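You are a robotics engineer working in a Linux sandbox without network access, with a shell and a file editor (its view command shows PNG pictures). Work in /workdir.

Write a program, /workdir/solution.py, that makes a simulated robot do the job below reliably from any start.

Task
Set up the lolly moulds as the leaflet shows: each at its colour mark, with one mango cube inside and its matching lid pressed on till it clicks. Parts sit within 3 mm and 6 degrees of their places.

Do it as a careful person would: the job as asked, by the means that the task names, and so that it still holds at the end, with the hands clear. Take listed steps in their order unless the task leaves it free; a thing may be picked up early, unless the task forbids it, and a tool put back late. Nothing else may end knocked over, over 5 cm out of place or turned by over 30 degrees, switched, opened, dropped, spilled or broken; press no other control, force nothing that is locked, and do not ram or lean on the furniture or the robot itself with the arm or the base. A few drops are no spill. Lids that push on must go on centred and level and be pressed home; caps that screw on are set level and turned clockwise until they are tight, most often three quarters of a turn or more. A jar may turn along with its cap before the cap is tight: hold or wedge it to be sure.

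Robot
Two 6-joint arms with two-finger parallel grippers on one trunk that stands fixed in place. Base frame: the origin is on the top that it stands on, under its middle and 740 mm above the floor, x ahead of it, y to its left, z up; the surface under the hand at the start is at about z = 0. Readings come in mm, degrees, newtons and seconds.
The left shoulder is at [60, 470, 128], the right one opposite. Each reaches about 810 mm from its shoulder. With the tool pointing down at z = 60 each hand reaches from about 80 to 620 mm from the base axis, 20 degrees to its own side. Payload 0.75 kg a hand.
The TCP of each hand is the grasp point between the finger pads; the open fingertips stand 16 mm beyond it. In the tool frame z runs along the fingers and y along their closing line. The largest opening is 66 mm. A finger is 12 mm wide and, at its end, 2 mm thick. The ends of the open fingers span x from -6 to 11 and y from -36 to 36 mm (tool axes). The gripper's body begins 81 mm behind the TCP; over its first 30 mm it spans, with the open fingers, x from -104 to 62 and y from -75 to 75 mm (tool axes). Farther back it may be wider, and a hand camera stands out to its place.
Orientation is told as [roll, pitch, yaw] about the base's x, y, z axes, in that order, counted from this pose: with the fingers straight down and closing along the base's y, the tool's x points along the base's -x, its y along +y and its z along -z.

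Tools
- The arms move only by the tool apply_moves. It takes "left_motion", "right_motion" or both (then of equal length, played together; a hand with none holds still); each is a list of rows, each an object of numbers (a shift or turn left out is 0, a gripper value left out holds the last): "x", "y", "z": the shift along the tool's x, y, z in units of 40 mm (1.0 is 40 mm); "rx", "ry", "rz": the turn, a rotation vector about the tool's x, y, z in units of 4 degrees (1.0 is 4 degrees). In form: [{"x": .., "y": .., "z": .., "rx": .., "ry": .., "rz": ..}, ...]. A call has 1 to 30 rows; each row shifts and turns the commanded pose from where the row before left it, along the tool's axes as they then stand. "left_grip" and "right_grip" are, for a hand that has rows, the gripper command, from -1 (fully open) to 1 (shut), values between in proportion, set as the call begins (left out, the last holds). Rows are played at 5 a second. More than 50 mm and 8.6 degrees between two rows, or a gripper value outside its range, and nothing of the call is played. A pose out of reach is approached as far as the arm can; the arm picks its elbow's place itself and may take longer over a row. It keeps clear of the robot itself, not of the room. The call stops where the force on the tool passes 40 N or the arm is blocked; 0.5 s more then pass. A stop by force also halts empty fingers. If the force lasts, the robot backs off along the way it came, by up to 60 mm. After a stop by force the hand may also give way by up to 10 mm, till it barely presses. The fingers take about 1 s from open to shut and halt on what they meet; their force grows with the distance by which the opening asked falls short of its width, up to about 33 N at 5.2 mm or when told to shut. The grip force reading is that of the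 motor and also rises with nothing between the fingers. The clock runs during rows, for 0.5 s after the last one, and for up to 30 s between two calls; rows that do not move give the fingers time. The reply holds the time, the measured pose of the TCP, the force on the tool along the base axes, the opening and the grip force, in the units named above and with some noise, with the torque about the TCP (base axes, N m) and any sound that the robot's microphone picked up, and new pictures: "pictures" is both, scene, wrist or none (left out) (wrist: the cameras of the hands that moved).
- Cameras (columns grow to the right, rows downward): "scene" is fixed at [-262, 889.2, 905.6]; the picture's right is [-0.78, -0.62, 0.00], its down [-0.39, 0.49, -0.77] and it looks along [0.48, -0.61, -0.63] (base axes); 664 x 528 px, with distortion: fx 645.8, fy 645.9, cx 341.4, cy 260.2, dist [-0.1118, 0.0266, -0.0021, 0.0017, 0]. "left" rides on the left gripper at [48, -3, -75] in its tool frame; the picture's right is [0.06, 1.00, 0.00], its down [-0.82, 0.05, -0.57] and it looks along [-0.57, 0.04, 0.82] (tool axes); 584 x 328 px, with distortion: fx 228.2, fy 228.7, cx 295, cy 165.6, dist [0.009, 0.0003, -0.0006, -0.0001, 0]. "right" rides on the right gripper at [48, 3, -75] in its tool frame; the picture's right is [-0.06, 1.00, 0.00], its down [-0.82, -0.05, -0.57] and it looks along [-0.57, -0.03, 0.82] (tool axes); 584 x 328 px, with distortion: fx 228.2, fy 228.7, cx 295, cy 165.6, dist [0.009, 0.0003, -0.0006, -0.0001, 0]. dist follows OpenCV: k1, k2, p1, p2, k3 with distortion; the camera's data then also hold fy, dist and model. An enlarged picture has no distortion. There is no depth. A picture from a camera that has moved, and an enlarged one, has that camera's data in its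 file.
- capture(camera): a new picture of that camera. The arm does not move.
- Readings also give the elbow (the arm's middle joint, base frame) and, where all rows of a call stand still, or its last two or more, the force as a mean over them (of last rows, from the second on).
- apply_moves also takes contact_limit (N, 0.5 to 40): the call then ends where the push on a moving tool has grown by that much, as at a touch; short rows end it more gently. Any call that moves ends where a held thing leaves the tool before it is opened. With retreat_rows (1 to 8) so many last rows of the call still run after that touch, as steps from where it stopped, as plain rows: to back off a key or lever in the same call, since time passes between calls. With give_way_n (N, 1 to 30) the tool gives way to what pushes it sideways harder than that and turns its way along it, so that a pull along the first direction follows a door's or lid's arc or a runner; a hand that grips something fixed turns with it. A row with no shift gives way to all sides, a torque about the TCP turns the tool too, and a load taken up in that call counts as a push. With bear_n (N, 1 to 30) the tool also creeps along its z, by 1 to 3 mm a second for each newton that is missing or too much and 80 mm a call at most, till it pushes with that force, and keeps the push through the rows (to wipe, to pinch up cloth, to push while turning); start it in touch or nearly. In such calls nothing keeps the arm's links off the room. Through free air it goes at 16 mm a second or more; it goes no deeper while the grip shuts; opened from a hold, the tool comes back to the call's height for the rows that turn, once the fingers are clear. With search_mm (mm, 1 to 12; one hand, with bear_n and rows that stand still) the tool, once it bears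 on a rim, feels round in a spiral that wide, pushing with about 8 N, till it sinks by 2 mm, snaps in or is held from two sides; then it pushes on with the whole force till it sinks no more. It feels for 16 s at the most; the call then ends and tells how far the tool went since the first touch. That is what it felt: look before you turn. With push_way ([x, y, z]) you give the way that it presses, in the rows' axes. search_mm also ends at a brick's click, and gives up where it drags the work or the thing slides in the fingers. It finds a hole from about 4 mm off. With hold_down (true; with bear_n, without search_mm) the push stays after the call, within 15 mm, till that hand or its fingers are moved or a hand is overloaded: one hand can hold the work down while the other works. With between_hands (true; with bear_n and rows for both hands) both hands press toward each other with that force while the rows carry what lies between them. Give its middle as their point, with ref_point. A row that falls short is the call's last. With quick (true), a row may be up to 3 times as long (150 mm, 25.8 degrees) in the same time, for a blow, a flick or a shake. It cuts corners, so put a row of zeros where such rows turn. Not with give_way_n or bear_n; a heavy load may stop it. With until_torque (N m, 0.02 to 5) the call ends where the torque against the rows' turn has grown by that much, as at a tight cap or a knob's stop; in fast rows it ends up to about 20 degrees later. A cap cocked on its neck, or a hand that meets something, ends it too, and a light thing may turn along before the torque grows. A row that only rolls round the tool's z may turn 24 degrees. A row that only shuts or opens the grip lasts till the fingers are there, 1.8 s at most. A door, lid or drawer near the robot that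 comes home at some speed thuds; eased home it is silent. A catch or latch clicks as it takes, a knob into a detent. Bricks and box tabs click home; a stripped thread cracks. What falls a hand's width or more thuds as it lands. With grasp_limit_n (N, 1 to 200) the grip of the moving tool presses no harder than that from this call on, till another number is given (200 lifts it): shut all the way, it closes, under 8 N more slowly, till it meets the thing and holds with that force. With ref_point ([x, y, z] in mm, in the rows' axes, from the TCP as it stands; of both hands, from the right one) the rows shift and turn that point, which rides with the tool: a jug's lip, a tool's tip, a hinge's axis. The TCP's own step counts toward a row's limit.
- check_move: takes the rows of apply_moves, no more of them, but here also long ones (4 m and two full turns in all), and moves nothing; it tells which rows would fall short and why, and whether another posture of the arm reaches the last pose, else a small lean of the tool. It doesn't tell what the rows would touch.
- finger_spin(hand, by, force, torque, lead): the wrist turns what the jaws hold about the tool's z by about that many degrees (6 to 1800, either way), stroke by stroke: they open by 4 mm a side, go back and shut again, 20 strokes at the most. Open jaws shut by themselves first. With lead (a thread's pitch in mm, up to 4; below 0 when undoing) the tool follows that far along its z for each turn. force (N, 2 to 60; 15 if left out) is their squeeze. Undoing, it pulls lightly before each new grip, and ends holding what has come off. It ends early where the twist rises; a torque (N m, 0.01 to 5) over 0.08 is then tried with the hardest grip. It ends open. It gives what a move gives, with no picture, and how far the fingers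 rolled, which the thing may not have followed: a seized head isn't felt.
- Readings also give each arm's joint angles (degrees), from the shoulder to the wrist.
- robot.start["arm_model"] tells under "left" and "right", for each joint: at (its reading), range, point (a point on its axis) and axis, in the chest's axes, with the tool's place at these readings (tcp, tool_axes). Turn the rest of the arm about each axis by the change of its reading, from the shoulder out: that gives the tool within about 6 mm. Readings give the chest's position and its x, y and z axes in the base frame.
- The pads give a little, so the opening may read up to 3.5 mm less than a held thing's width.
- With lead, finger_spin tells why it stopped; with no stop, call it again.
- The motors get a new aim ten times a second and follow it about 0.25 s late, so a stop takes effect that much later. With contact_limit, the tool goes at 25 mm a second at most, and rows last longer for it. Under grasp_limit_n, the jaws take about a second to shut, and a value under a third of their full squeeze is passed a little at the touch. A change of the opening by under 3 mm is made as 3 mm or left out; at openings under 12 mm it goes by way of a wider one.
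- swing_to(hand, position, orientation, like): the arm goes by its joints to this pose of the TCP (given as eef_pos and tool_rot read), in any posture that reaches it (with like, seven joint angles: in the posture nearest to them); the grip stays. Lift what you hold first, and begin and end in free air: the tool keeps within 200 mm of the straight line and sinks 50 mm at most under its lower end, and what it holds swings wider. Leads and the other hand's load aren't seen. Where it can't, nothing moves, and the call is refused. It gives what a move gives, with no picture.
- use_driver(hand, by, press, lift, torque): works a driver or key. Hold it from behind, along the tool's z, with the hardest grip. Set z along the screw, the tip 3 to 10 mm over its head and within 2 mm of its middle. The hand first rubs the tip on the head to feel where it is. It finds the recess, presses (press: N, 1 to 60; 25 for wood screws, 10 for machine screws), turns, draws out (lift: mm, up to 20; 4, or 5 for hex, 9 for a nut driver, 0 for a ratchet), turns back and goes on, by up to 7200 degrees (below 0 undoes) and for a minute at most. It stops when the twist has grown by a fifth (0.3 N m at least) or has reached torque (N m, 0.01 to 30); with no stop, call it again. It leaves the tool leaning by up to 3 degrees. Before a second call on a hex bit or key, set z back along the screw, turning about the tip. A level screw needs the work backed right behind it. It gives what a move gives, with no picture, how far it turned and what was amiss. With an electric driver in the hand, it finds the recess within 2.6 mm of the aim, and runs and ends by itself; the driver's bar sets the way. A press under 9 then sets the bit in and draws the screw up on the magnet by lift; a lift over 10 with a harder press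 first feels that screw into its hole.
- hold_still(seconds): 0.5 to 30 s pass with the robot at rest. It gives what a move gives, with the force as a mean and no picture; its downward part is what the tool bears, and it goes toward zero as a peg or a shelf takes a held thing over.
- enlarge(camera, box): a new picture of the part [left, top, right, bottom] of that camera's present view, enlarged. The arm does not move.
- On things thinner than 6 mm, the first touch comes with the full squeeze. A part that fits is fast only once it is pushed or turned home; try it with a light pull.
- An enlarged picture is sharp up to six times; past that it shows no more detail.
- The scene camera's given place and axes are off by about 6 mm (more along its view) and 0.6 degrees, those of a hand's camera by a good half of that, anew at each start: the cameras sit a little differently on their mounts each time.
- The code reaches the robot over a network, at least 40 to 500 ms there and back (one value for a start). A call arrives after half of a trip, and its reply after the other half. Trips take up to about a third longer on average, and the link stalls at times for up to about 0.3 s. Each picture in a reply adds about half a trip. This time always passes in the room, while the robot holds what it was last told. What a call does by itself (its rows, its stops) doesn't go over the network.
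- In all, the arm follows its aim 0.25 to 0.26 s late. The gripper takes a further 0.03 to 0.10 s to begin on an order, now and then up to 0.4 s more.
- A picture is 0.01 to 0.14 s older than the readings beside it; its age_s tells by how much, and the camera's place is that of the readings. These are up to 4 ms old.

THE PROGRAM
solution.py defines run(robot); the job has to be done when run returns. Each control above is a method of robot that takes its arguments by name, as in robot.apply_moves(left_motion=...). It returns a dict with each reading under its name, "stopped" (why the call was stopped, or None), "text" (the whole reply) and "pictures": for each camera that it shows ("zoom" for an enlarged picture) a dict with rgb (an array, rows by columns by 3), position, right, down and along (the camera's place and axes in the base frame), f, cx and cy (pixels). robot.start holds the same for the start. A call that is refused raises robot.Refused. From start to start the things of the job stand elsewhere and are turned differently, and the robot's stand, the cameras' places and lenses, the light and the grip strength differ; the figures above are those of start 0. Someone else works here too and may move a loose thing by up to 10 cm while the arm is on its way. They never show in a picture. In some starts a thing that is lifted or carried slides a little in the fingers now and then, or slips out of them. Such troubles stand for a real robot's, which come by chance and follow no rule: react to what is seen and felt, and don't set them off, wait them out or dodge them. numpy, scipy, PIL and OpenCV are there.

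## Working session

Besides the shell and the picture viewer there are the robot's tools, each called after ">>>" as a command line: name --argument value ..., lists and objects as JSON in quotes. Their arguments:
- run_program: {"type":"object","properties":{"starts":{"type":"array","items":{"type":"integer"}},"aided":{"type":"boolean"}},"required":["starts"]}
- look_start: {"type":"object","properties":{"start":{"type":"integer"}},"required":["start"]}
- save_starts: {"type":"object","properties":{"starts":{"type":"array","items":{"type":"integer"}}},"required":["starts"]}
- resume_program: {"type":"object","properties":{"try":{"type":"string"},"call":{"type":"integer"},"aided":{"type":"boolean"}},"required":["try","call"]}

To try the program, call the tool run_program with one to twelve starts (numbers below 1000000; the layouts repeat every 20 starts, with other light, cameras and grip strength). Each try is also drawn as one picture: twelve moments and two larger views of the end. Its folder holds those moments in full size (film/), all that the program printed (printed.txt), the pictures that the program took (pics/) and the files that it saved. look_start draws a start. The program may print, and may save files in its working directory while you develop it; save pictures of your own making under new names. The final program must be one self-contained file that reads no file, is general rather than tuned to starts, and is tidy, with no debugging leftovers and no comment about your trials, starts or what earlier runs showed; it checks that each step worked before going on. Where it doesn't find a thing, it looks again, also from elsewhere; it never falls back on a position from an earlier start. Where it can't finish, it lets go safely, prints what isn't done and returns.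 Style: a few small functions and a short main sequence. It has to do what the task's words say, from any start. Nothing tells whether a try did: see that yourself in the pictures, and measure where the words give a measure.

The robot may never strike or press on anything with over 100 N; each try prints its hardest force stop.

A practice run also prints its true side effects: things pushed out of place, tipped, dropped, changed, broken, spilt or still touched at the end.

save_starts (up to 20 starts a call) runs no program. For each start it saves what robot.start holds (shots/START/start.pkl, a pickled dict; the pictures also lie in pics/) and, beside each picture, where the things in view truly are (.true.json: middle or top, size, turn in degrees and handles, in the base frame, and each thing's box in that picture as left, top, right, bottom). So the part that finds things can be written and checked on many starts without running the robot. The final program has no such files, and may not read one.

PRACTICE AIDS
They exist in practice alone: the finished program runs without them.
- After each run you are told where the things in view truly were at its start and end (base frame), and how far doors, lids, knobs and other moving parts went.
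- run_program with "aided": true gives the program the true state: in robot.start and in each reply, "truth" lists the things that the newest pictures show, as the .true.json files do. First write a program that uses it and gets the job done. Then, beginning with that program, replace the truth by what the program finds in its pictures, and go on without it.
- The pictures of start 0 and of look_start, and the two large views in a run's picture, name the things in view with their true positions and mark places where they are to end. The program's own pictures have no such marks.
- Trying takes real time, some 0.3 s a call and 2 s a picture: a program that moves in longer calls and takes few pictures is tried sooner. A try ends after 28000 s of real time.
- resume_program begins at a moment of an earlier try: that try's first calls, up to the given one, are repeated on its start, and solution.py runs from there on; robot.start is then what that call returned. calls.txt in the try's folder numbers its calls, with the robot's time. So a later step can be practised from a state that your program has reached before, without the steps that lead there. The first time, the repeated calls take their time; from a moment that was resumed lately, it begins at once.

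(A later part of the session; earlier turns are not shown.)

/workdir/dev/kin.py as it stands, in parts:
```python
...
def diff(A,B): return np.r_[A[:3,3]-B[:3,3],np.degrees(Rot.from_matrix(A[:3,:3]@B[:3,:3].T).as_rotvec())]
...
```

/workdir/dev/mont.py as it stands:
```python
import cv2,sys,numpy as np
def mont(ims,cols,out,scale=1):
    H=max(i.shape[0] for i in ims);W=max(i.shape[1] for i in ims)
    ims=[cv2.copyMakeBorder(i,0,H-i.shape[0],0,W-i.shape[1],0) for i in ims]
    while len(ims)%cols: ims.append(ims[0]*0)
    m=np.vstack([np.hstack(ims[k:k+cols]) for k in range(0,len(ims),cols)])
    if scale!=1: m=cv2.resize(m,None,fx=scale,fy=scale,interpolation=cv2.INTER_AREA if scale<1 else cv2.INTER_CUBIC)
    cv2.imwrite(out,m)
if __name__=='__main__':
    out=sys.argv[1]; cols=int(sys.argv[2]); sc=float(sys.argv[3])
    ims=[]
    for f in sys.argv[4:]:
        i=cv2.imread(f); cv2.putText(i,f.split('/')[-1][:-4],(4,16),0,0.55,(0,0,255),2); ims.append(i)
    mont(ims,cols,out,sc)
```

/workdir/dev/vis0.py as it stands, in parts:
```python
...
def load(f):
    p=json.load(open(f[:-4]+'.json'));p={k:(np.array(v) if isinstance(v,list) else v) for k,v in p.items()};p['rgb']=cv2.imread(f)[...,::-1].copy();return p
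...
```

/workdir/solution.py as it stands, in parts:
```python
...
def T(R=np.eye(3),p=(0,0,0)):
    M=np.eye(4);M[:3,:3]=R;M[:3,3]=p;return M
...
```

View /tmp/z.png

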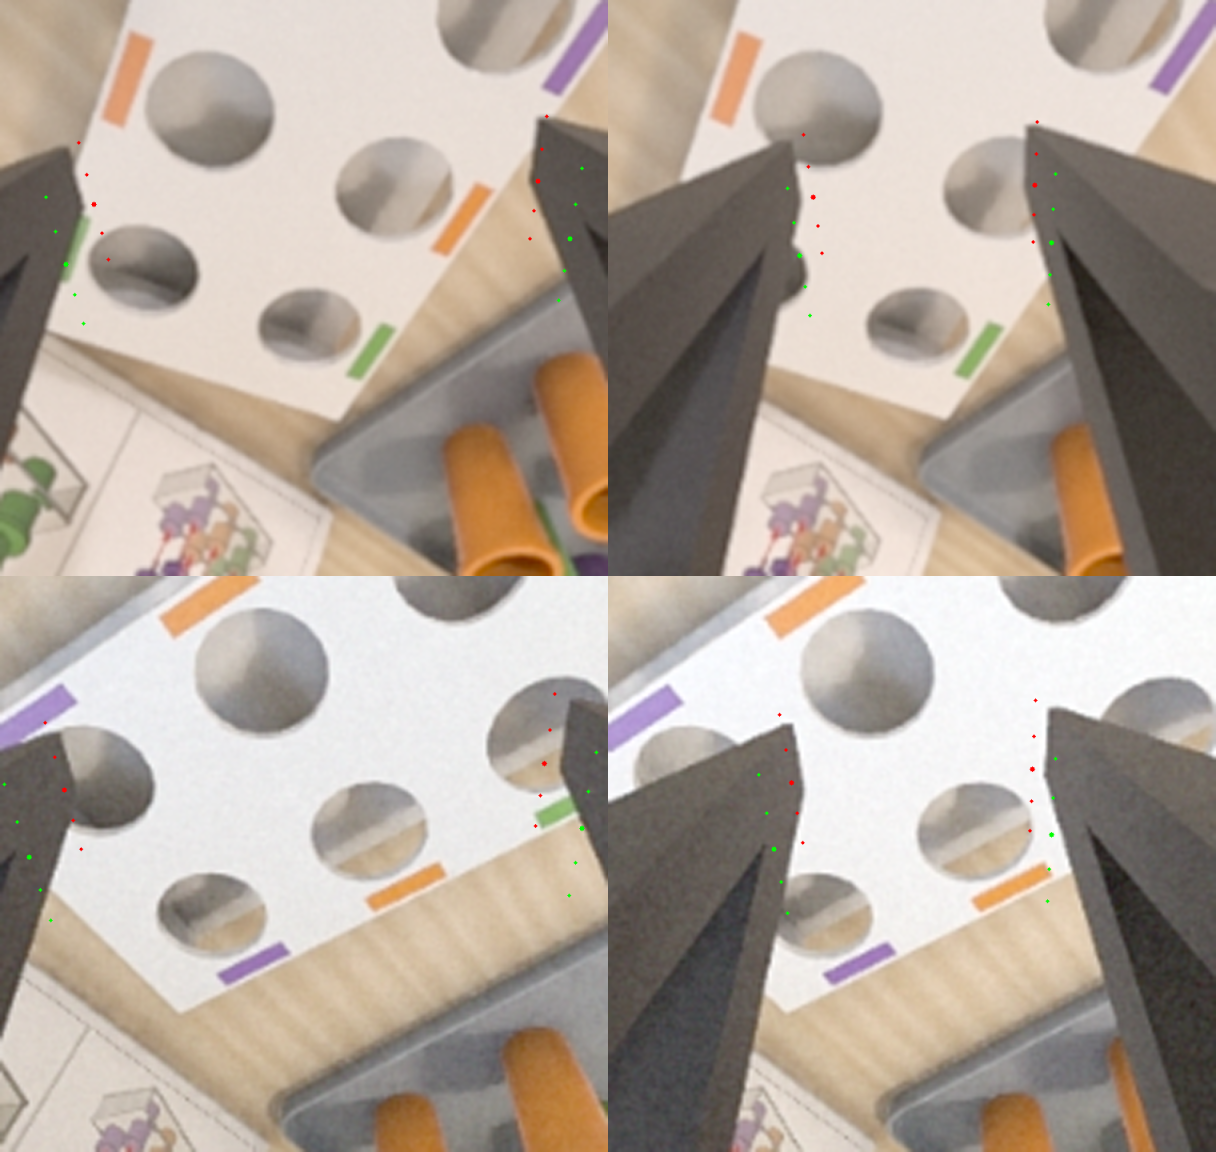

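```bash
cd /workdir; df -h /workdir | tail -1; mkdir -p src; cat > src/a_geom.py <<'E'
"""Sets up the lolly moulds in the leaflet's order: moulds, then mango cubes, then lids.

Each arm first calibrates itself on the stand. All things are then located by fitting their outlines in the
hand cameras' pictures, and each is looked at before it is taken, while it is held and after it is put down.
Lengths are in mm and angles in degrees; a pose is a 4 x 4 matrix.
"""
from itertools import product

import cv2
import numpy as np
from numpy.linalg import inv, norm
from scipy.optimize import least_squares
from scipy.spatial.transform import Rotation

COLOURS = ("green", "orange", "purple")
HOLES = [(x, y, colour) for x, colour in zip((-70, 0, 70), COLOURS) for y in (-35, 35)]
STAND_FLOOR, STAND_TOP, MOULD_HEIGHT = 4, 52, 82


# ---------------------------------------------------------------- geometry

def shift(x=0.0, y=0.0, z=0.0):
    pose = np.eye(4)
    pose[:3, 3] = x, y, z
    return pose


def turn(axis, angle):
    i, j = {"x": (1, 2), "y": (2, 0), "z": (0, 1)}[axis]
    pose, c, s = np.eye(4), np.cos(np.radians(angle)), np.sin(np.radians(angle))
    pose[i, i], pose[i, j], pose[j, i], pose[j, j] = c, -s, s, c
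    return pose


def frame(rotation, position):
    pose = shift(*position)
    pose[:3, :3] = rotation
    return pose


def screw(step):
    """The pose given by a shift and a rotation vector."""
    return frame(Rotation.from_rotvec(step[3:], degrees=True).as_matrix(), step[:3])


def unscrew(pose):
    return np.r_[pose[:3, 3], Rotation.from_matrix(pose[:3, :3]).as_rotvec(degrees=True)]


def placed(pose, points):
    return np.asarray(points, float) @ pose[:3, :3].T + pose[:3, 3]


def heading(vector):
    return np.degrees(np.arctan2(vector[1], vector[0]))


def lean(pose):
    """The angle between the pose's z axis and the vertical."""
    return np.degrees(np.arccos(np.clip(pose[2, 2], -1, 1)))


def apart(a, b):
    return norm(a[:2, 3] - b[:2, 3])


def pointing(azimuth, tilt):
    """A tool that points down, its camera looking toward the azimuth, then tilted that way."""
    return turn("z", azimuth) @ turn("y", 180 - tilt)


def ring(radius, z, x=0, y=0):
    angles = np.radians(np.arange(0, 360, 9))
    return np.c_[x + radius * np.cos(angles), y + radius * np.sin(angles), np.full(len(angles), z)]


def box(xs, ys, zs):
    return np.array(list(product(xs, ys, zs)), float)

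E
cat > src/b_things.py <<'E'

# ---------------------------------------------------------------- the things

class Thing:
    """A part of the set. Its origin is its foot; a lid's is under its flange and a cube's in its middle."""

    def __init__(self, kind, colour, pose):
        self.kind, self.colour, self.pose = kind, colour, pose
        self.home = None

    def __str__(self):
        return f"{self.colour} {self.kind}"

    def parts(self, eye):
        """Convex pieces with their look, in the order in which they cover each other for this eye."""
        c = self.colour
        if self.kind == "stand":
            parts = [(box((-112, 112), (-70, 70), (0, 52)), None), (box((-112, 112), (-70, 70), [52]), "white")]
            for x, y, mark in HOLES:
                parts += [(ring(21.4, 52, x, y), "dark"), (box((x - 16, x + 16), np.sign(y) * np.r_[60, 68], [52]), mark)]
            return parts
        if self.kind == "mould":
            foot = ring(20.9, STAND_TOP - STAND_FLOOR) if self.home is not None else ring(19, 0)
            parts = [(np.r_[foot, ring(22, 76)], c), (np.r_[ring(24, 76), ring(24, 82)], c)]
            return parts + [(ring(20, 82), "dark")] * bool(eye[2] > 92)
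        if self.kind == "lid":
            profile = [(9.5, 6), (12.5, 38), (10.5, 44), (7, 46)]
            handle = np.concatenate([box((-x, x), (-6, 6), [z]) for x, z in profile])
            parts = [(np.r_[ring(27, 0), ring(27, 6)], c), (handle, c)]
            return parts if eye[2] > 0 else parts[::-1]
        return [(box((-10, 10), (-9.5, 9.5), (-9.5, 9.5)), c)]

    def distance(self, points):
        """Roughly how far the points are from the thing."""
        x, y, z = np.abs(placed(inv(self.pose), points) - (0, 0, {"stand": 26, "mould": 41}.get(self.kind, 0))).T
        if self.kind == "stand":
            return np.max([x - 112, y - 70, z - 26], 0)
        if self.kind == "mould":
            return np.maximum(np.hypot(x, y) - 24, z - 41)
        if self.kind == "lid":
            return np.minimum(np.maximum(np.hypot(x, y) - 27, z - 6), np.max([x - 13, y - 6, z - 46], 0))
        return np.max([x, y, z], 0) - 11


def finger(width, side, margin):
    """The corners of one finger in the tool frame."""
    sections = [(-1, 9, 2, 16 + margin), (-24, 26, 22, -42), (-20, 20, 22, -70)]
    return np.concatenate([box((a - margin, b + margin), side * (width / 2 + np.r_[-margin, thick + margin]), [z])
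                           for a, b, thick, z in sections])

E
cat > src/c_view.py <<'E'

# ---------------------------------------------------------------- seeing

# Mixes of red, green and blue in which a piece is brighter than its surroundings.
CHANNELS = {"green": (-0.75, 1, -0.5), "purple": (0.3, -1.3, 1), "orange": (1, -1, -0.5), "mango": (0.5, 0, -1),
            "white": (0, 0, 1), "dark": (-0.33, -0.33, -0.33), "shade": (0.6, 0.6, 0.6)}
ANY_POSE = (20, 20, 20, 5, 5, 5)
ON_SURFACE = (20, 20, 1.0, 0.4, 0.4, 20)


class View:
    """One picture of a hand camera."""

    def __init__(self, picture, camera, tool, width):
        self.picture, self.camera = picture, camera
        self.image = cv2.GaussianBlur(picture["rgb"].astype(np.float32), (0, 0), 0.7)
        self.size = np.array(self.image.shape[1::-1])
        self.fingers = np.zeros(self.image.shape[:2], np.uint8)
        for side in (-1, 1):
            corners = self.pixels(placed(tool, finger(width, side, 1.5)))
            cv2.fillConvexPoly(self.fingers, cv2.convexHull(corners.round().astype(np.int32)), 1)
        r, g, b = np.moveaxis(self.image / (self.image.max(2, keepdims=True) + 8), 2, 0)
        tints = {"green": (g - np.maximum(r, b) - 0.06) / 0.12, "purple": (np.minimum(r, b) - g - 0.03) / 0.1,
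                 "orange": np.minimum(r - g - 0.26, r - b - 0.42) / 0.12,
                 "mango": np.minimum(g - b - 0.27, r - g) / 0.08}
        self.tint = {name: np.clip(tint, 0, 1) for name, tint in tints.items()}

    def pixels(self, points):
        p = self.picture
        local = (points - self.camera[:3, 3]) @ self.camera[:3, :3]
        x, y = np.moveaxis(local[..., :2] / np.maximum(local[..., 2:], 5), -1, 0)
        k1, k2, p1, p2, _ = p["dist"]
        r2 = np.minimum(x * x + y * y, 4)
        k = 1 + r2 * (k1 + r2 * k2) + 2 * np.clip(p1 * y + p2 * x, -0.01, 0.01)
        return np.stack([p["f"] * (x * k + p2 * r2) + p["cx"], p["fy"] * (y * k + p1 * r2) + p["cy"]], -1)

    def sample(self, image, pixels):
        pixels = pixels.astype(np.float32)
        return cv2.remap(image, pixels[..., 0], pixels[..., 1], cv2.INTER_LINEAR)

    def draw(self, things):
        """A picture of piece numbers, and for each number its thing, its look and its outline's corners."""
        eye = self.camera[:3, 3]
        middle = lambda t: placed(t.pose, (0, 0, 41 * (t.kind == "mould")))
        numbers, pieces = np.zeros(self.fingers.shape, np.int32), [(None, None, None)]
        for thing in sorted(things, key=lambda t: (t.kind != "stand", -norm(middle(t) - eye))):
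            for corners, look in thing.parts(placed(inv(thing.pose), eye)):
                corners = placed(thing.pose, corners)
                pixels = self.pixels(corners).astype(np.float32)
                hull = cv2.convexHull(pixels, returnPoints=False)[:, 0]
                if ((corners - eye) @ self.camera[:3, 2]).min() > 5:
                    cv2.fillConvexPoly(numbers, (pixels[hull] * 16).round().astype(np.int32), len(pieces), shift=4)
                    pieces.append((thing, look, corners[np.r_[hull, hull[0]]]))
        numbers[self.fingers > 0] = len(pieces)
        return numbers, pieces + [(None, None, None)]

    def outline(self, group, others):
        """Points on the visible edges of the group, with their outward normals and the channels that show them."""
        numbers, pieces = self.draw([*group, *(t for t in others if t not in group)])
        found = [(np.zeros((0, 3)), np.zeros((0, 2)), np.zeros(0, "U6"))]
        for number, (thing, look, corners) in enumerate(pieces):
            if thing not in group or look is None:
                continue
            sides = np.diff(self.pixels(corners), axis=0)
            lengths = np.r_[0, np.cumsum(norm(sides, axis=1))]
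            spots = np.arange(1, min(lengths[-1], 4000), 2.5)
            points = np.stack([np.interp(spots, lengths, c) for c in corners.T], -1)
            normals = sides[np.searchsorted(lengths, spots) - 1, ::-1] * (1, -1)
            normals /= norm(normals, axis=1, keepdims=True)
            pixels = self.pixels(points)
            inside = ((pixels > 4) & (pixels < self.size - 5)).all(1)
            points, normals, pixels = points[inside], normals[inside], pixels[inside]
            inner, outer = (numbers[tuple((pixels + d * normals).round().astype(int).T[::-1])] for d in (-1.5, 2.5))
            alike = np.array([pieces[n][1] == look for n in outer], bool)
            own = np.array([pieces[n][0] is thing and thing.kind == "lid" for n in outer], bool)
            keep = (inner == number) & (outer < number) & (own | ~alike)
            found.append((points[keep], normals[keep], np.where(alike, "shade", look)[keep]))
        return map(np.concatenate, zip(*found))

    def edges(self, pixels, normals, looks, reach):
        """How far along each normal the picture has an edge, and how clear it is (0 to 1)."""
        steps = np.arange(-reach - 1, reach + 1.1, 0.5)
        mixes = np.array([CHANNELS[look] for look in looks])
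        values = (self.sample(self.image, pixels[:, None] + steps[:, None] * normals[:, None]) * mixes[:, None]).sum(2)
        drop, steps, rows = values[:, :-2] - values[:, 2:], steps[1:-1], np.arange(len(pixels))
        drop[looks == "shade"] = np.abs(drop[looks == "shade"])
        peak = (drop[:, 1:-1] >= drop[:, :-2]) & (drop[:, 1:-1] >= drop[:, 2:])
        best = np.argmax(drop[:, 1:-1] * peak * np.exp(-0.5 * (steps[1:-1] / reach) ** 2), 1)
        a, b, c = (drop[rows, best + i] for i in range(3))
        offsets = steps[best + 1] + 0.25 * np.clip((a - c) / np.minimum(a - 2 * b + c, -1e-3), -1, 1)
        return offsets, np.clip((b - 1.5) / 6, 0, 1) * peak[rows, best]

    def fit(self, group, others, freedom, reach=8):
        """Moves the group as one body onto its edges in the picture.

        Returns the share of its outline that lies on edges and the information matrix of its pose.
        """
        lead, prior = group[0], np.diag(np.array(freedom, float) ** -2)
        moved, slack = np.zeros(6), 2.0 if lead.kind == "cube" else 1.0
        for reach in np.maximum(reach * np.array([1, 1, 0.7, 0.5, 0.35, 0.2, 0]), 2 * slack):
            points, normals, looks = self.outline(group, others)
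            if len(points) < 15:
                return 0.0, prior
            pixels, pivot = self.pixels(points), shift(*lead.pose[:3, 3])
            offsets, clear = self.edges(pixels, normals, looks, reach)
            slope = np.stack([((self.pixels(points + 0.1 * e) - pixels) * normals).sum(1) * 10 for e in np.eye(3)], 1)
            slope, step = np.c_[slope, np.radians(np.cross(points - pivot[:3, 3], slope))], np.zeros(6)
            for scale in np.maximum(reach / np.arange(2, 14, 2), 0.4 * slack):
                weighted = slope.T * clear / (1 + ((offsets - slope @ step) / scale) ** 2)
                information = weighted @ slope + prior
                step = np.linalg.solve(information, weighted @ offsets - prior @ moved)
            moved += step
            for thing in group:
                thing.pose = pivot @ screw(step) @ inv(pivot) @ thing.pose
        on_edge = (np.abs(offsets - slope @ step) < slack) & (clear > 0.25)
        return on_edge.mean(), information

    def filled(self, thing, others):
        """The share of the thing's coloured pieces that shows their colour, and how much of them is in view."""
        numbers, pieces = self.draw([thing, *(t for t in others if t is not thing)])
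        tints, whole = [np.zeros(0)], 1.0
        for number, (owner, look, corners) in enumerate(pieces):
            if owner is thing and look in self.tint:
                tints.append(self.tint[look][numbers == number])
                whole = max(whole, cv2.contourArea(self.pixels(corners).astype(np.float32)))
        tints = np.concatenate(tints)
        return tints.sum() / max(len(tints), 1), len(tints) / whole

    def guesses(self, thing, rests, others, centre, span, count):
        """The poses within span of the centre at which the thing would best cover free pixels of its colours."""
        numbers, pieces = self.draw(others)
        free = np.array([owner is None or owner.kind == "stand" for owner, _, _ in pieces[:-1]] + [False])[numbers]
        steps = np.arange(-span, span + 1, 5.0)
        spots = box(centre[0] + steps, centre[1] + steps, [0])
        pixels = self.pixels(spots + (0, 0, 40))
        spots = spots[((pixels > 0) & (pixels < self.size)).all(1) & (norm(spots - self.camera[:3, 3], axis=1) < 560)]
        if len(spots) == 0:
            return []
        pieces = [(p[::max(1, len(p) // 11)], look) for p, look in thing.parts((0, 0, 0)) if look in self.tint]
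        maps = {look: cv2.GaussianBlur(self.tint[look] * free, (0, 0), 1.5) for _, look in pieces}
        scores = np.zeros((len(rests), len(spots)))
        for (i, rest), (corners, look) in product(enumerate(rests), pieces):
            for scale, weight in ((0.7, 1.0), (2.0, -0.5)):
                points = placed(rest, corners.mean(0) + scale * (corners - corners.mean(0)))
                scores[i] += weight * self.sample(maps[look], self.pixels(spots[:, None] + points)).mean(1) / len(pieces)
        poses = []
        while len(poses) < count and scores.max() > 0.2:
            i, k = np.unravel_index(scores.argmax(), scores.shape)
            poses.append(shift(*spots[k]) @ rests[i])
            scores[:, norm(spots - spots[k], axis=1) < 18] = 0
        return poses

E
cat > src/d_arm.py <<'E'

# ---------------------------------------------------------------- the arms

class Arm:
    """One arm. Its poses are true ones: the readings, corrected by the calibrated errors."""

    # Expected errors: six joint offsets, the sag of three joints, the camera's shift and turn on its mount.
    SPREAD = np.r_[[2.0] * 6, [0.3] * 3, [3.5] * 3, [0.35] * 3]

    def __init__(self, robot, name):
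        self.robot, self.name, self.reply = robot, name, robot.start
        model = robot.start["arm_model"][name]
        joints = np.array([model["point"][i] for i in (1, 3, 5)] + [model["tcp"]])
        self.shoulder = joints[0] + robot.start["chest position"]
        self.links = norm(np.diff(joints, axis=0), axis=1)
        self.errors = np.zeros(len(self.SPREAD))
        self.held = None

    def read(self, key):
        return self.reply[f"{self.name}_{key}"]

    def forward(self, q):
        pose = shift(*self.shoulder) @ turn("z", q[0]) @ turn("y", q[1]) @ shift(z=self.links[0]) @ turn("y", q[2])
        return pose @ shift(z=self.links[1]) @ turn("z", q[3]) @ turn("y", q[4]) @ turn("z", q[5]) @ shift(z=self.links[2])

    def wrist(self, pose):
        return pose[:3, 3] - self.links[2] * pose[:3, 2] - self.shoulder

    def joints(self, pose):
        wrist, (upper, fore, _) = self.wrist(pose), self.links
        bend = np.arccos(np.clip((wrist @ wrist - upper ** 2 - fore ** 2) / (2 * upper * fore), -1, 1))
        slope = heading((wrist[2], norm(wrist[:2]))) - heading((upper + fore * np.cos(bend), fore * np.sin(bend)))
        m = (turn("z", heading(wrist)) @ turn("y", slope + np.degrees(bend))).T @ pose
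        return np.array([heading(wrist), slope, np.degrees(bend), heading(m[:, 2]), lean(m), heading((-m[2, 0], m[2, 1]))])

    def corrected(self, pose, errors):
        q = self.joints(pose)
        upper, fore, hand = np.sin(np.radians(np.cumsum(q[[1, 2, 4]])))
        sag = np.array([0, errors[6] * (upper + 0.6 * fore), errors[7] * fore, 0, errors[8] * hand, 0])
        return self.forward(q + errors[:6] + sag) @ inv(self.forward(q)) @ pose

    def reading(self):
        rotation = Rotation.from_euler("xyz", self.read("tool_rot"), degrees=True).as_matrix()
        return frame(rotation, self.read("eef_pos")) @ pointing(0, 0)

    def pose(self):
        return self.corrected(self.reading(), self.errors)

    def camera(self, reading, mount, errors):
        return self.corrected(reading, errors) @ mount @ screw(errors[9:])

    def look(self):
        picture = self.robot.capture(camera=self.name)["pictures"][self.name]
        axes = Rotation.from_matrix(np.c_[picture["right"], picture["down"], picture["along"]]).as_matrix()
        reading = self.reading()
        self.mount = inv(reading) @ frame(axes, picture["position"])
        return View(picture, self.camera(reading, self.mount, self.errors), self.pose(), self.read("width"))

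    def play(self, rows, grip=None, **options):
        if grip is not None:
            options[f"{self.name}_grip"] = float(np.clip(1 - grip / 33, -1, 1))
        self.reply = self.robot.apply_moves(**{f"{self.name}_motion": rows}, **options)
        return not self.reply["stopped"]

    def move(self, *poses, step=30, **options):
        """Goes straight from pose to pose; false if it was stopped."""
        now, rows = self.reading(), []
        for pose in poses:
            goal = self.corrected(pose, -self.errors)
            goal = goal @ inv(self.corrected(goal, self.errors)) @ pose
            way, spin = goal[:3, 3] - now[:3, 3], unscrew(inv(now) @ goal)[3:]
            count = int(max(norm(way) / step, norm(spin) / 7)) + 1
            for _ in range(count):
                row = np.r_[way @ now[:3, :3], spin] / count
                rows.append(dict(zip(("x", "y", "z", "rx", "ry", "rz"), (row / ((40,) * 3 + (4,) * 3)).tolist())))
                now = now @ screw(row)
        return all(self.play(rows[i:i + 30], **options) for i in range(0, len(rows), 30))

    def settle(self, pose, within=0.8):
        """Corrects for the joints' friction until the tool is at the pose."""
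        for _ in range(6):
            miss = unscrew(inv(pose) @ self.pose())
            if norm(miss[:3]) < within and norm(miss[3:]) < within or not self.move(pose):
                break

    def within_reach(self, pose, limit=590):
        """The pose, drawn in level toward the shoulder as far as the arm needs."""
        wrist = self.wrist(pose)
        excess = max(0, 1 - np.sqrt(max(limit ** 2 - wrist[2] ** 2, 0)) / norm(wrist[:2]))
        return shift(*(-excess * wrist[:2])) @ pose

    def route(self, start, goal):
        """A straight way on which the tool turns as the joints would turn it, so that none runs into its limit."""
        a, b = self.joints(start), self.joints(goal)
        count = int(max(norm(goal[:3, 3] - start[:3, 3]) / 30, norm(b - a) / 8)) + 1
        return [self.within_reach(frame(self.forward(a + f * (b - a))[:3, :3], start[:3, 3] + f * (goal - start)[:3, 3]), 600)
                for f in np.arange(1, count + 1) / count]

    def travel(self, goal, height, **options):
        """Goes to the goal by way of this height."""
        start = self.pose()
        up, over = (self.within_reach(shift(z=max(0, height - p[2, 3])) @ p, 596) for p in (start, goal))
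        return self.move(up, *self.route(up, over), goal, **options)

E
cat > /tmp/t.py <<'E'
def survey_pose(arm, x, y, azimuth=0, tilt=0, back=150):
    """A pose from which the camera has this spot of the table in the clear part of its picture."""
    pose = shift(x, y, 50) @ pointing(azimuth, tilt) @ shift(z=-back)
    return arm.within_reach(shift(z=max(0, 175 - pose[2, 3])) @ pose, 585)

def find_stand(view, centre, span):
    best = (0.6, None)
    stand = Thing("stand", "white", None)
    for pose in view.guesses(stand, [turn("z", a) for a in range(0, 360, 5)], [], centre, span, 6):
        stand = Thing("stand", "white", pose)
        view.fit([stand], [], ANY_POSE, 10)
        score = view.fit([stand], [], ANY_POSE, 5)[0]
        print('   stand cand', unscrew(pose).round(), round(score, 2), np.round(view.filled(stand, []), 2))
        if score > best[0] and view.filled(stand, [])[0] > 0.4:
            best = (score, stand)
    return best[1]

def solve(arms, shots, stand):
    n = len(Arm.SPREAD)
    def misses(x):
        pose = shift(x[-3], x[-2]) @ turn("z", x[-1]); out = []
        for arm, reading, mount, seen, weight in shots:
            i = arms.index(arm) * n
            now = arm.camera(reading, mount, x[i:i + n] * Arm.SPREAD) @ seen
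            out.append(weight @ np.r_[(now - pose)[:3, 3], unscrew(now @ inv(pose))[3:]])
        return np.array(out)
    x = np.r_[np.concatenate([a.errors / Arm.SPREAD for a in arms]), stand.pose[:2, 3], heading(stand.pose[:, 0])]
    x = least_squares(lambda x: np.r_[misses(x).ravel(), x[:-3]], x).x
    for i, arm in enumerate(arms):
        arm.errors = x[i * n:i * n + n] * Arm.SPREAD
    stand.pose = shift(x[-3], x[-2]) @ turn("z", x[-1])
    return norm(misses(x), axis=1)

def run(robot):
    import pickle
    np.set_printoptions(precision=2, suppress=True, linewidth=200)
    arms = left, right = [Arm(robot, n) for n in ("left", "right")]
    park = lambda a: a.travel(shift(250, a.shoulder[1] * 1.1, 230) @ pointing(0, 0), 220)
    park(left)
    right.travel(survey_pose(right, 300, -50, 10, 0, 180), 220)
    stand = find_stand(right.look(), (330, -30), 200)
    shots = []
    for arm in (right, left):
        for swing, tilt in ((0, 0), (-70, 10), (-140, -15), (-140, -45), (-30, 45), (30, 25), (70, 10), (140, -15), (140, -45), (0, 50)):
            x, y = stand.pose[:2, 3]
            arm.travel(survey_pose(arm, x, y, heading(stand.pose[:3, 3] - arm.shoulder) + swing, tilt, 130), 190)
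            view = arm.look()
            seen = find_stand(view, stand.pose[:2, 3], 50)
            if seen:
                score, information = view.fit([seen], [], ANY_POSE, 2)
                cov = inv(information) * 2 + np.diag([0.2] * 3 + [0.08] * 3) ** 2
                shots.append((arm, arm.reading(), arm.mount, inv(view.camera) @ seen.pose, inv(np.linalg.cholesky(cov))))
                print(arm.name, swing, tilt, round(score, 2), np.sqrt(np.diag(cov)), solve(arms, shots, stand).max())
        print(arm.errors, unscrew(stand.pose))
        park(arm)
    print(solve(arms, shots, stand), right.errors)
    log = []
    tr = robot.start['truth']
    for arm, spots in ((left, [(250, 250), (400, 200), (400, 350)]), (right, [(350, -280), (350, -420)])):
        for x, y in spots:
            arm.travel(survey_pose(arm, x, y, 0, 0, 170), 200); log.append(arm.look())
        for t in [t for t in tr if t['name'] in (('lolly mould', 'mango cube') if arm is left else ('stick lid',))][:4]:
            for az, tilt in ((0, 0), (t['yaw'], -30), (40, 35)):
                arm.travel(shift(*t['centre'][:2], t['foot_top_z'][1]) @ pointing(az, tilt) @ shift(z=-75), 170); log.append(arm.look())
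        park(arm)
    pickle.dump((tr, [(v.picture, v.camera, v.fingers) for v in log]), open('log.pkl', 'wb'))
E
cat src/[a-d]_*.py /tmp/t.py > solution.py
```

```text
/dev/vda        252G  1.5G   80G   2% /
```

>>> run_program --starts '[16,2]' --aided true

```text
start 16: the program ran to its end; ended at 259 s after 106 calls; force stops 0; side effects: none; picture: runs/005_start16/film.png
truly, at the start (base frame, mm): lolly stand middle [362.0, -119.0, 26.0], turned -84.0 degrees; lolly mould middle [367.0, 179.0, 45.0], turned -88.0 degrees; mango cube middle [233.0, 230.0, 17.0], turned -88.0 degrees; lolly mould middle [452.0, 182.0, 45.0], turned -88.0 degrees; mango cube middle [275.0, 231.0, 17.0], turned -88.0 degrees; lolly mould middle [370.0, 99.0, 45.0], turned -88.0 degrees; mango cube middle [235.0, 175.0, 17.0], turned -88.0 degrees; lolly mould middle [455.0, 102.0, 45.0], turned -88.0 degrees; mango cube middle [277.0, 176.0, 17.0], turned -88.0 degrees; lolly mould middle [365.0, 259.0, 45.0], turned -88.0 degrees; mango cube middle [237.0, 120.0, 17.0], turned -88.0 degrees; lolly mould middle [450.0, 262.0, 45.0], turned -88.0 degrees; mango cube middle [279.0, 121.0, 17.0], turned -88.0 degrees; stick lid middle [420.0, -346.0, 55.0], turned -102.0 degrees; stick lid middle [332.0, -327.0, 55.0], turned -102.0 degrees; stick lid middle [387.0, -502.0, 55.0], turned -102.0 degrees
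truly, at the end (base frame, mm): lolly stand middle [362.0, -119.0, 26.0], turned -84.0 degrees; lolly mould middle [367.0, 179.0, 45.0], turned -88.0 degrees; mango cube middle [233.0, 230.0, 17.0], turned -88.0 degrees; lolly mould middle [452.0, 182.0, 45.0], turned -88.0 degrees; mango cube middle [275.0, 231.0, 17.0], turned -88.0 degrees; lolly mould middle [370.0, 99.0, 45.0], turned -88.0 degrees; mango cube middle [235.0, 175.0, 17.0], turned -88.0 degrees; lolly mould middle [455.0, 102.0, 45.0], turned -88.0 degrees; mango cube middle [277.0, 176.0, 17.0], turned -88.0 degrees; lolly mould middle [365.0, 259.0, 45.0], turned -88.0 degrees; mango cube middle [237.0, 120.0, 17.0], turned -88.0 degrees; lolly mould middle [450.0, 262.0, 45.0], turned -88.0 degrees; mango cube middle [279.0, 121.0, 17.0], turned -88.0 degrees; stick lid middle [420.0, -346.0, 55.0], turned -102.0 degrees; stick lid middle [332.0, -327.0, 55.0], turned -102.0 degrees; stick lid middle [387.0, -502.0, 55.0], turned -102.0 degrees
0.36 0.33 0.17 0.21 0.26] 13.301776808699971
[ 1.64  0.17 -0.31 -2.22 -1.02  2.13 -0.11  0.13 -0.06  1.86  3.07  0.34  0.15 -0.04  0.05] [ 359.67 -114.13    0.      0.      0.    -83.2 ]
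   stand cand [ 365. -114.    0.    0.    0.  -80.] 0.84 [0.64 3.52]
   stand cand [ 370. -134.    0.    0.    0.  -85.] 0.84 [0.64 3.51]
left 0 0 0.85 [0.41 0.51 0.54 0.22 0.3  0.15] 13.316893183337678
   stand cand [ 362. -116.    0.    0.    0.  -85.] 0.95 [0.75 1.78]
   stand cand [ 367. -136.    0.    0.    0.  -85.] 0.22 [0.11 2.55]
   stand cand [362. -96.   0.   0.   0. -85.] 0.51 [0.63 1.48]
left -70 10 0.95 [0.3  0.36 0.32 0.22 0.3  0.11] 13.315191974975127
   stand cand [ 362. -116.    0.    0.    0.  -85.] 0.91 [0.74 1.15]
left -140 -15 0.91 [0.59 0.25 0.55 0.2  0.68 0.11] 13.273542514669534
   stand cand [ 363. -117.    0.    0.    0.  -85.] 0.81 [0.69 5.28]
   stand cand [ 368. -137.    0.    0.    0.  -85.] 0.19 [0.12 5.98]
   stand cand [363. -97.   0.   0.   0. -85.] 0.3 [0.27 4.44]
left -140 -45 0.81 [0.37 0.27 0.4  0.19 0.25 0.13] 13.240620630321395
   stand cand [ 363. -112.    0.    0.    0.  -85.] 0.94 [0.7  0.75]
left -30 45 0.95 [0.25 0.52 0.37 0.18 0.22 0.19] 13.278826570935705
   stand cand [ 362. -116.    0.    0.    0.  -85.] 0.77 [0.71 0.95]
   stand cand [ 367. -136.    0.    0.    0.  -85.] 0.77 [0.71 0.94]
left 30 25 0.77 [0.32 0.24 0.3  0.17 0.22 0.15] 13.278849038519699
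   stand cand [ 362. -116.    0.    0.    0.  -85.] 0.69 [0.75 3.28]
   stand cand [362. -96.   0.   0.   0. -85.] 0.32 [0.45 3.35]
left 70 10 0.69 [0.36 0.29 0.33 0.16 0.23 0.11] 13.299353623669454
   stand cand [ 362. -116.    0.    0.    0.  -85.] 0.94 [0.71 1.17]
left 140 -15 0.94 [0.41 0.52 0.59 0.59 0.49 0.14] 13.279832593487873
   stand cand [ 362. -116.    0.    0.    0.  -85.] 0.91 [0.69 4.76]
   stand cand [362. -96.   0.   0.   0. -85.] 0.26 [0.27 3.98]
   stand cand [ 362. -136.    0.    0.    0.  -85.] 0.27 [0.21 4.92]
left 140 -45 0.93 [0.3  0.36 0.38 0.28 0.29 0.12] 13.290444513516352
   stand cand [ 367. -121.    0.    0.    0.  -85.] 0.9 [0.69 0.33]
left 0 50 0.91 [0.42 0.63 0.46 0.22 0.25 0.27] 13.30911591267396
[ 0.67 -0.21  0.67 -1.15 -0.01  1.71  0.09 -0.09 -0.03 -0.89  0.07 -2.54 -0.53  0.14  0.17] [ 362.42 -116.44    0.      0.      0.    -83.64]
[ 1.23  2.33  2.08  2.94 13.31  2.76  1.29  2.33  2.35  2.51  1.86  2.25  2.44  2.26  2.14  3.24  1.04  1.46  1.55] [ 1.19  0.17 -0.31 -2.22 -1.02  2.13 -0.11  0.13 -0.06  1.86  3.07  0.35  0.15 -0.04  0.05]

start 2: the program ran to its end; ended at 276 s after 106 calls; force stops 0; side effects: none; picture: runs/005_start2/film.png
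truly, at the start (base frame, mm): lolly stand middle [354.0, 0.0, 26.0], turned 15.0 degrees; lolly mould middle [372.0, 295.0, 45.0], turned -91.0 degrees; mango cube middle [241.0, 353.0, 17.0], turned -91.0 degrees; lolly mould middle [457.0, 293.0, 45.0], turned -91.0 degrees; mango cube middle [283.0, 352.0, 17.0], turned -91.0 degrees; lolly mould middle [370.0, 215.0, 45.0], turned -91.0 degrees; mango cube middle [240.0, 298.0, 17.0], turned -91.0 degrees; lolly mould middle [561.0, 245.0, 41.0], turned 37.0 degrees; mango cube middle [282.0, 297.0, 17.0], turned -91.0 degrees; lolly mould middle [374.0, 375.0, 45.0], turned -91.0 degrees; mango cube middle [238.0, 243.0, 17.0], turned -91.0 degrees; lolly mould middle [459.0, 373.0, 45.0], turned -91.0 degrees; mango cube middle [280.0, 242.0, 17.0], turned -91.0 degrees; stick lid middle [408.0, -250.0, 55.0], turned -90.0 degrees; stick lid middle [318.0, -250.0, 55.0], turned -90.0 degrees; stick lid middle [408.0, -410.0, 55.0], turned -90.0 degrees
truly, at the end (base frame, mm): lolly stand middle [354.0, 0.0, 26.0], turned 15.0 degrees; lolly mould middle [372.0, 295.0, 45.0], turned -91.0 degrees; mango cube middle [241.0, 353.0, 17.0], turned -91.0 degrees; lolly mould middle [457.0, 293.0, 45.0], turned -91.0 degrees; mango cube middle [283.0, 352.0, 17.0], turned -91.0 degrees; lolly mould middle [370.0, 215.0, 45.0], turned -91.0 degrees; mango cube middle [240.0, 298.0, 17.0], turned -91.0 degrees; lolly mould middle [561.0, 245.0, 41.0], turned 37.0 degrees; mango cube middle [282.0, 297.0, 17.0], turned -91.0 degrees; lolly mould middle [374.0, 375.0, 45.0], turned -91.0 degrees; mango cube middle [238.0, 243.0, 17.0], turned -91.0 degrees; lolly mould middle [459.0, 373.0, 45.0], turned -91.0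 degrees; mango cube middle [280.0, 242.0, 17.0], turned -91.0 degrees; stick lid middle [408.0, -250.0, 55.0], turned -90.0 degrees; stick lid middle [318.0, -250.0, 55.0], turned -90.0 degrees; stick lid middle [408.0, -410.0, 55.0], turned -90.0 degrees
 [0.31 0.29 0.34 0.3  0.23 0.11] 1.432712213251795
   stand cand [360.   1.   0.   0.   0.  15.] 0.89 [0.7  0.33]
   stand cand [380.   6.   0.   0.   0.  15.] 0.9 [0.7  0.33]
right 0 50 0.9 [0.49 0.61 0.49 0.24 0.22 0.34] 3.8697307611419243
[-0.74  0.13 -0.34  0.57 -1.25  4.08 -0.08  0.06 -0.15 -0.64  3.73 -1.33 -0.19  0.15  0.26] [365.94  -2.22   0.     0.     0.    13.74]
   stand cand [356.  -2.   0.   0.   0.  15.] 0.95 [0.68 2.17]
   stand cand [376.   3.   0.   0.   0.  15.] 0.33 [0.32 2.62]
left 0 0 0.96 [0.23 0.29 0.28 0.23 0.18 0.1 ] 3.8881706182086946
   stand cand [360.  -3.   0.   0.   0.  15.] 0.95 [0.62 1.42]
   stand cand [335.  -8.   0.   0.   0.  15.] 0.27 [0.22 1.5 ]
left -70 10 0.94 [0.23 0.32 0.3  0.28 0.18 0.11] 3.87672501035197
   stand cand [359.  -1.   0.   0.   0.  15.] 0.99 [0.72 2.77]
   stand cand [379.   4.   0.   0.   0.  15.] 0.36 [0.22 2.36]
left -140 -15 0.98 [0.27 0.29 0.3  0.35 0.23 0.11] 3.8924066926841516
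   stand cand [359.   2.   0.   0.   0.  15.] 0.97 [0.64 5.04]
   stand cand [379.   7.   0.   0.   0.  15.] 0.34 [0.34 4.89]
   stand cand [339.  -3.   0.   0.   0.  15.] 0.98 [0.64 5.04]
left -140 -45 0.98 [0.31 0.27 0.35 0.22 0.22 0.11] 3.8921205555909504
   stand cand [359.   2.   0.   0.   0.  15.] 0.98 [0.69 0.99]
   stand cand [379.   7.   0.   0.   0.  15.] 0.98 [0.69 1.  ]
   stand cand [339.  -3.   0.   0.   0.  15.] 0.98 [0.69 1.  ]
left 30 25 0.98 [0.3  0.27 0.3  0.2  0.17 0.13] 3.8976337486912054
   stand cand [358.   2.   0.   0.   0.  15.] 0.89 [0.48 1.29]
left 70 10 0.89 [0.31 0.27 0.32 0.3  0.21 0.14] 3.8975479187357376
   stand cand [358.   2.   0.   0.   0.  15.] 0.97 [0.71 2.05]
   stand cand [338.  -3.   0.   0.   0.  15.] 0.2 [0.14 2.17]
left 140 -15 0.97 [0.22 0.29 0.24 0.3  0.14 0.1 ] 3.8983614416251977
   stand cand [359.   2.   0.   0.   0.  15.] 0.99 [0.73 5.08]
   stand cand [379.   7.   0.   0.   0.  15.] 0.99 [0.73 5.08]
   stand cand [339.  -3.   0.   0.   0.  15.] 0.28 [0.23 5.13]
left 140 -45 0.99 [0.23 0.35 0.36 0.23 0.17 0.12] 3.8992562616399224
   stand cand [358.   2.   0.   0.   0.  15.] 1.0 [0.54 0.3 ]
left 0 50 1.0 [0.33 0.38 0.3  0.2  0.17 0.25] 3.896824952086876
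[-0.78  0.39 -0.39  2.93  0.15 -0.17 -0.06 -0.09  0.07 -3.57 -3.9   4.97  0.58 -0.03  0.01] [358.41   2.41   0.     0.     0.    14.7 ]
[1.04 1.51 1.74 2.14 1.34 1.42 0.79 0.93 3.9  1.15 1.33 0.6  1.83 2.2  1.79 1.67 2.35 0.95] [ 0.17  0.11 -0.31  0.56 -1.25  4.05 -0.07  0.07 -0.17 -0.63  3.77 -1.41 -0.19  0.16  0.26]
```

```bash
cd /workdir; cat > dev/lib.py <<'E'
import glob,sys,pickle,json
exec(''.join(open(f).read() for f in sorted(glob.glob('/workdir/src/[a-z]_*.py'))))
sys.path.insert(0,'/workdir/dev')
from mont import mont
np.set_printoptions(precision=1,suppress=True,linewidth=200)
def overlay(v,groups,others,k=2,gamma=.8):
    im=cv2.resize((255*(v.picture['rgb'][...,::-1]/255.)**gamma).astype(np.uint8),None,fx=k,fy=k,interpolation=cv2.INTER_CUBIC)
    for g in groups:
        P,n,l=v.outline(g,others)
        if len(P)==0: continue
        u=v.pixels(P);o,c=v.edges(u,n,l,2)
        for a,b,d in zip(u,o,c): cv2.circle(im,tuple(np.round((a+.5)*k-.5).astype(int)),1 if k>1 else 0,(255,255,0) if abs(b)<1 and d>.25 else (0,0,255),-1)
    return im
def mkview(p,cam,fing):
    v=View(p,cam,cam@shift(z=-1e4),66);v.fingers=fing;return v
E
cat > /tmp/a.py <<'E'
exec(open('/workdir/dev/lib.py').read())
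import time
for run in ('005_start2','005_start16'):
  tr,L=pickle.load(open(f'runs/{run}/log.pkl','rb'));ims=[]
  for i,(p,cam,fing) in enumerate(L):
    v=mkview(p,cam,fing);found=[];t0=time.time();txt=[]
    kinds=[('mould',c,[shift(z=4)]) for c in COLOURS]+[('cube','mango',[shift(z=17)@turn('z',a) for a in(0,30,60)])] if i<15 else [('lid',c,[shift(z=51)@turn('z',a) for a in range(0,180,30)]) for c in COLOURS]
    for kind,c,rests in kinds:
        for pose in v.guesses(Thing(kind,c,None),rests,found,cam[:2,3],300,9):
            t=Thing(kind,c,pose);v.fit([t],found,ON_SURFACE,8);s,_=v.fit([t],found,ON_SURFACE,3);f,vis=v.filled(t,found)
            d=min(tr,key=lambda q:norm(np.array(q['centre'][:2])-t.pose[:2,3]));e=t.pose[:2,3]-d['centre'][:2]
            ok=s>.6 and f>.6 and vis>.4 and all(apart(t,0)if 0 else apart(t.pose,o.pose)>15 for o in found)
            if ok: found.append(t)
            if ok and i in(1,3,4,5,15,17,18,19): txt.append(f"{kind[0]}{c[0]} {s:.2f} {f:.2f} {vis:.1f} {e if norm(e)<20 else ''} z{t.pose[2,3]:.1f} {heading(t.pose[:,0]):.0f}")
    if txt: print(run,i,f'{time.time()-t0:.1f}s',' | '.join(txt[:5]))
    ims.append(overlay(v,[[t] for t in found],found,2))
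  pickle.dump(ims,open(f'/tmp/{run}.ims','wb'))
  if run=='005_start16': mont([ims[i][:480,200:1000] for i in(1,3,6,7,15,17,18,19)],2,'/tmp/z.png',.9)
E
python3 /tmp/a.py
```

```text
005_start2 1 1.3s mg 0.96 0.96 0.6 [3.8 4.8] z1.6 -1 | mg 1.00 0.92 0.6 [4.8 4.8] z3.2 5 | mo 0.82 0.94 0.8 [2.  3.3] z1.7 20 | mp 0.99 0.97 0.7 [3.2 5.3] z1.0 -11 | mp 0.98 0.96 0.5 [4.6 5. ] z3.1 -8
005_start2 3 1.1s mg 0.89 0.89 0.7 [6.2 4. ] z1.4 -6 | mg 0.99 0.88 0.4 [4.4 3.3] z2.5 3 | mo 0.80 0.93 0.9 [3.  4.9] z0.9 -16 | mo 0.90 0.79 0.5 [4.9 1.7] z2.4 3 | mp 0.99 0.98 0.6 [3.8 5.1] z1.7 -2
005_start2 4 1.0s mg 1.00 0.89 0.5 [5.6 3.8] z1.8 5 | mp 0.99 0.97 0.5 [5.1 5.5] z2.5 -2 | cm 0.73 0.83 0.9  z17.1 8
005_start2 5 1.4s mg 1.00 0.97 0.8 [5.8 5.5] z2.5 7 | mg 1.00 0.93 0.8 [8.1 5.5] z2.1 -1 | mp 0.92 0.96 0.9 [5.3 7.1] z2.6 -2 | mp 0.99 0.89 0.7 [7.4 7.3] z2.4 -7
005_start2 15 1.4s lg 0.81 0.95 1.1 [5.1 3.2] z52.0 78 | lg 0.86 0.98 0.9 [5.4 2.9] z52.0 89 | lo 0.67 0.94 1.1  z52.2 -18 | lp 0.77 0.95 1.1  z50.3 103 | lp 0.83 1.00 1.0  z50.9 131
005_start2 17 1.3s lg 0.76 0.96 1.0 [5.4 3.1] z53.5 10 | lo 0.65 0.94 1.2 [6.  3.8] z52.8 114 | lp 0.83 0.99 1.0  z51.0 6
005_start2 18 1.4s lg 0.82 0.96 1.0 [5.4 3.1] z53.0 89 | lg 0.79 0.74 0.7 [5.2 3.3] z51.3 106 | lo 0.71 0.90 1.2 [5.8 3.5] z52.3 -6 | lo 0.86 0.98 0.9  z51.6 81 | lp 0.82 1.00 1.0  z51.7 89
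005_start2 19 1.0s lg 0.69 0.94 1.2 [4.8 2.8] z52.6 122
005_start16 1 1.4s mg 0.94 0.81 0.6 [0.2 2.7] z1.8 -2 | mo 0.82 0.87 0.5 [-0.4  2.2] z3.3 -13 | mp 0.80 0.93 0.6 [-0.5  3.4] z3.1 -2
005_start16 3 1.5s mg 0.87 0.85 0.7 [2.  2.7] z0.4 -4 | mg 0.98 0.90 0.4 [0.1 2.5] z1.8 -13 | mo 0.92 0.89 0.5 [-0.1  1.1] z1.0 2 | mp 0.98 0.98 0.6 [-0.5  4.6] z0.4 -4
005_start16 4 1.2s mg 0.99 0.88 0.4 [0.6 2.7] z0.3 -8 | mp 0.82 0.96 0.4 [-0.8  3.6] z3.4 3
005_start16 5 1.4s mg 0.96 0.97 0.8 [1.9 5.4] z1.5 9 | mg 0.88 0.90 0.8 [3.2 4.4] z1.4 2 | mo 0.71 0.99 0.9 [2.9 2.6] z0.8 -10 | mp 0.94 0.88 0.6 [2.2 5.9] z1.4 2 | mp 0.88 0.97 0.8 [0.3 6.7] z1.9 8
005_start16 15 1.3s lg 0.76 0.95 1.1 [2.8 2.5] z50.8 72 | lg 0.82 0.97 1.0 [2.8 2.2] z51.6 12 | lo 0.73 0.95 1.2 [2.5 2.6] z51.0 -7 | lo 0.66 0.90 1.0  z51.5 56 | lp 0.72 0.98 1.1  z50.0 81
005_start16 17 1.5s lg 0.85 0.98 1.0 [3.5 3.1] z51.8 61 | lo 0.62 0.91 1.3 [3.3 3.6] z52.2 -11 | lp 0.78 0.98 1.1  z50.4 177
005_start16 18 1.3s lg 0.96 0.96 1.0 [2.8 2.8] z52.6 78 | lo 0.67 0.92 1.2 [2.9 2.5] z51.2 -8 | lo 0.75 0.97 0.8  z51.5 25 | lp 0.89 1.00 1.0  z51.0 77
005_start16 19 1.2s lg 0.72 0.93 1.2 [2.5 3. ] z52.1 117
```

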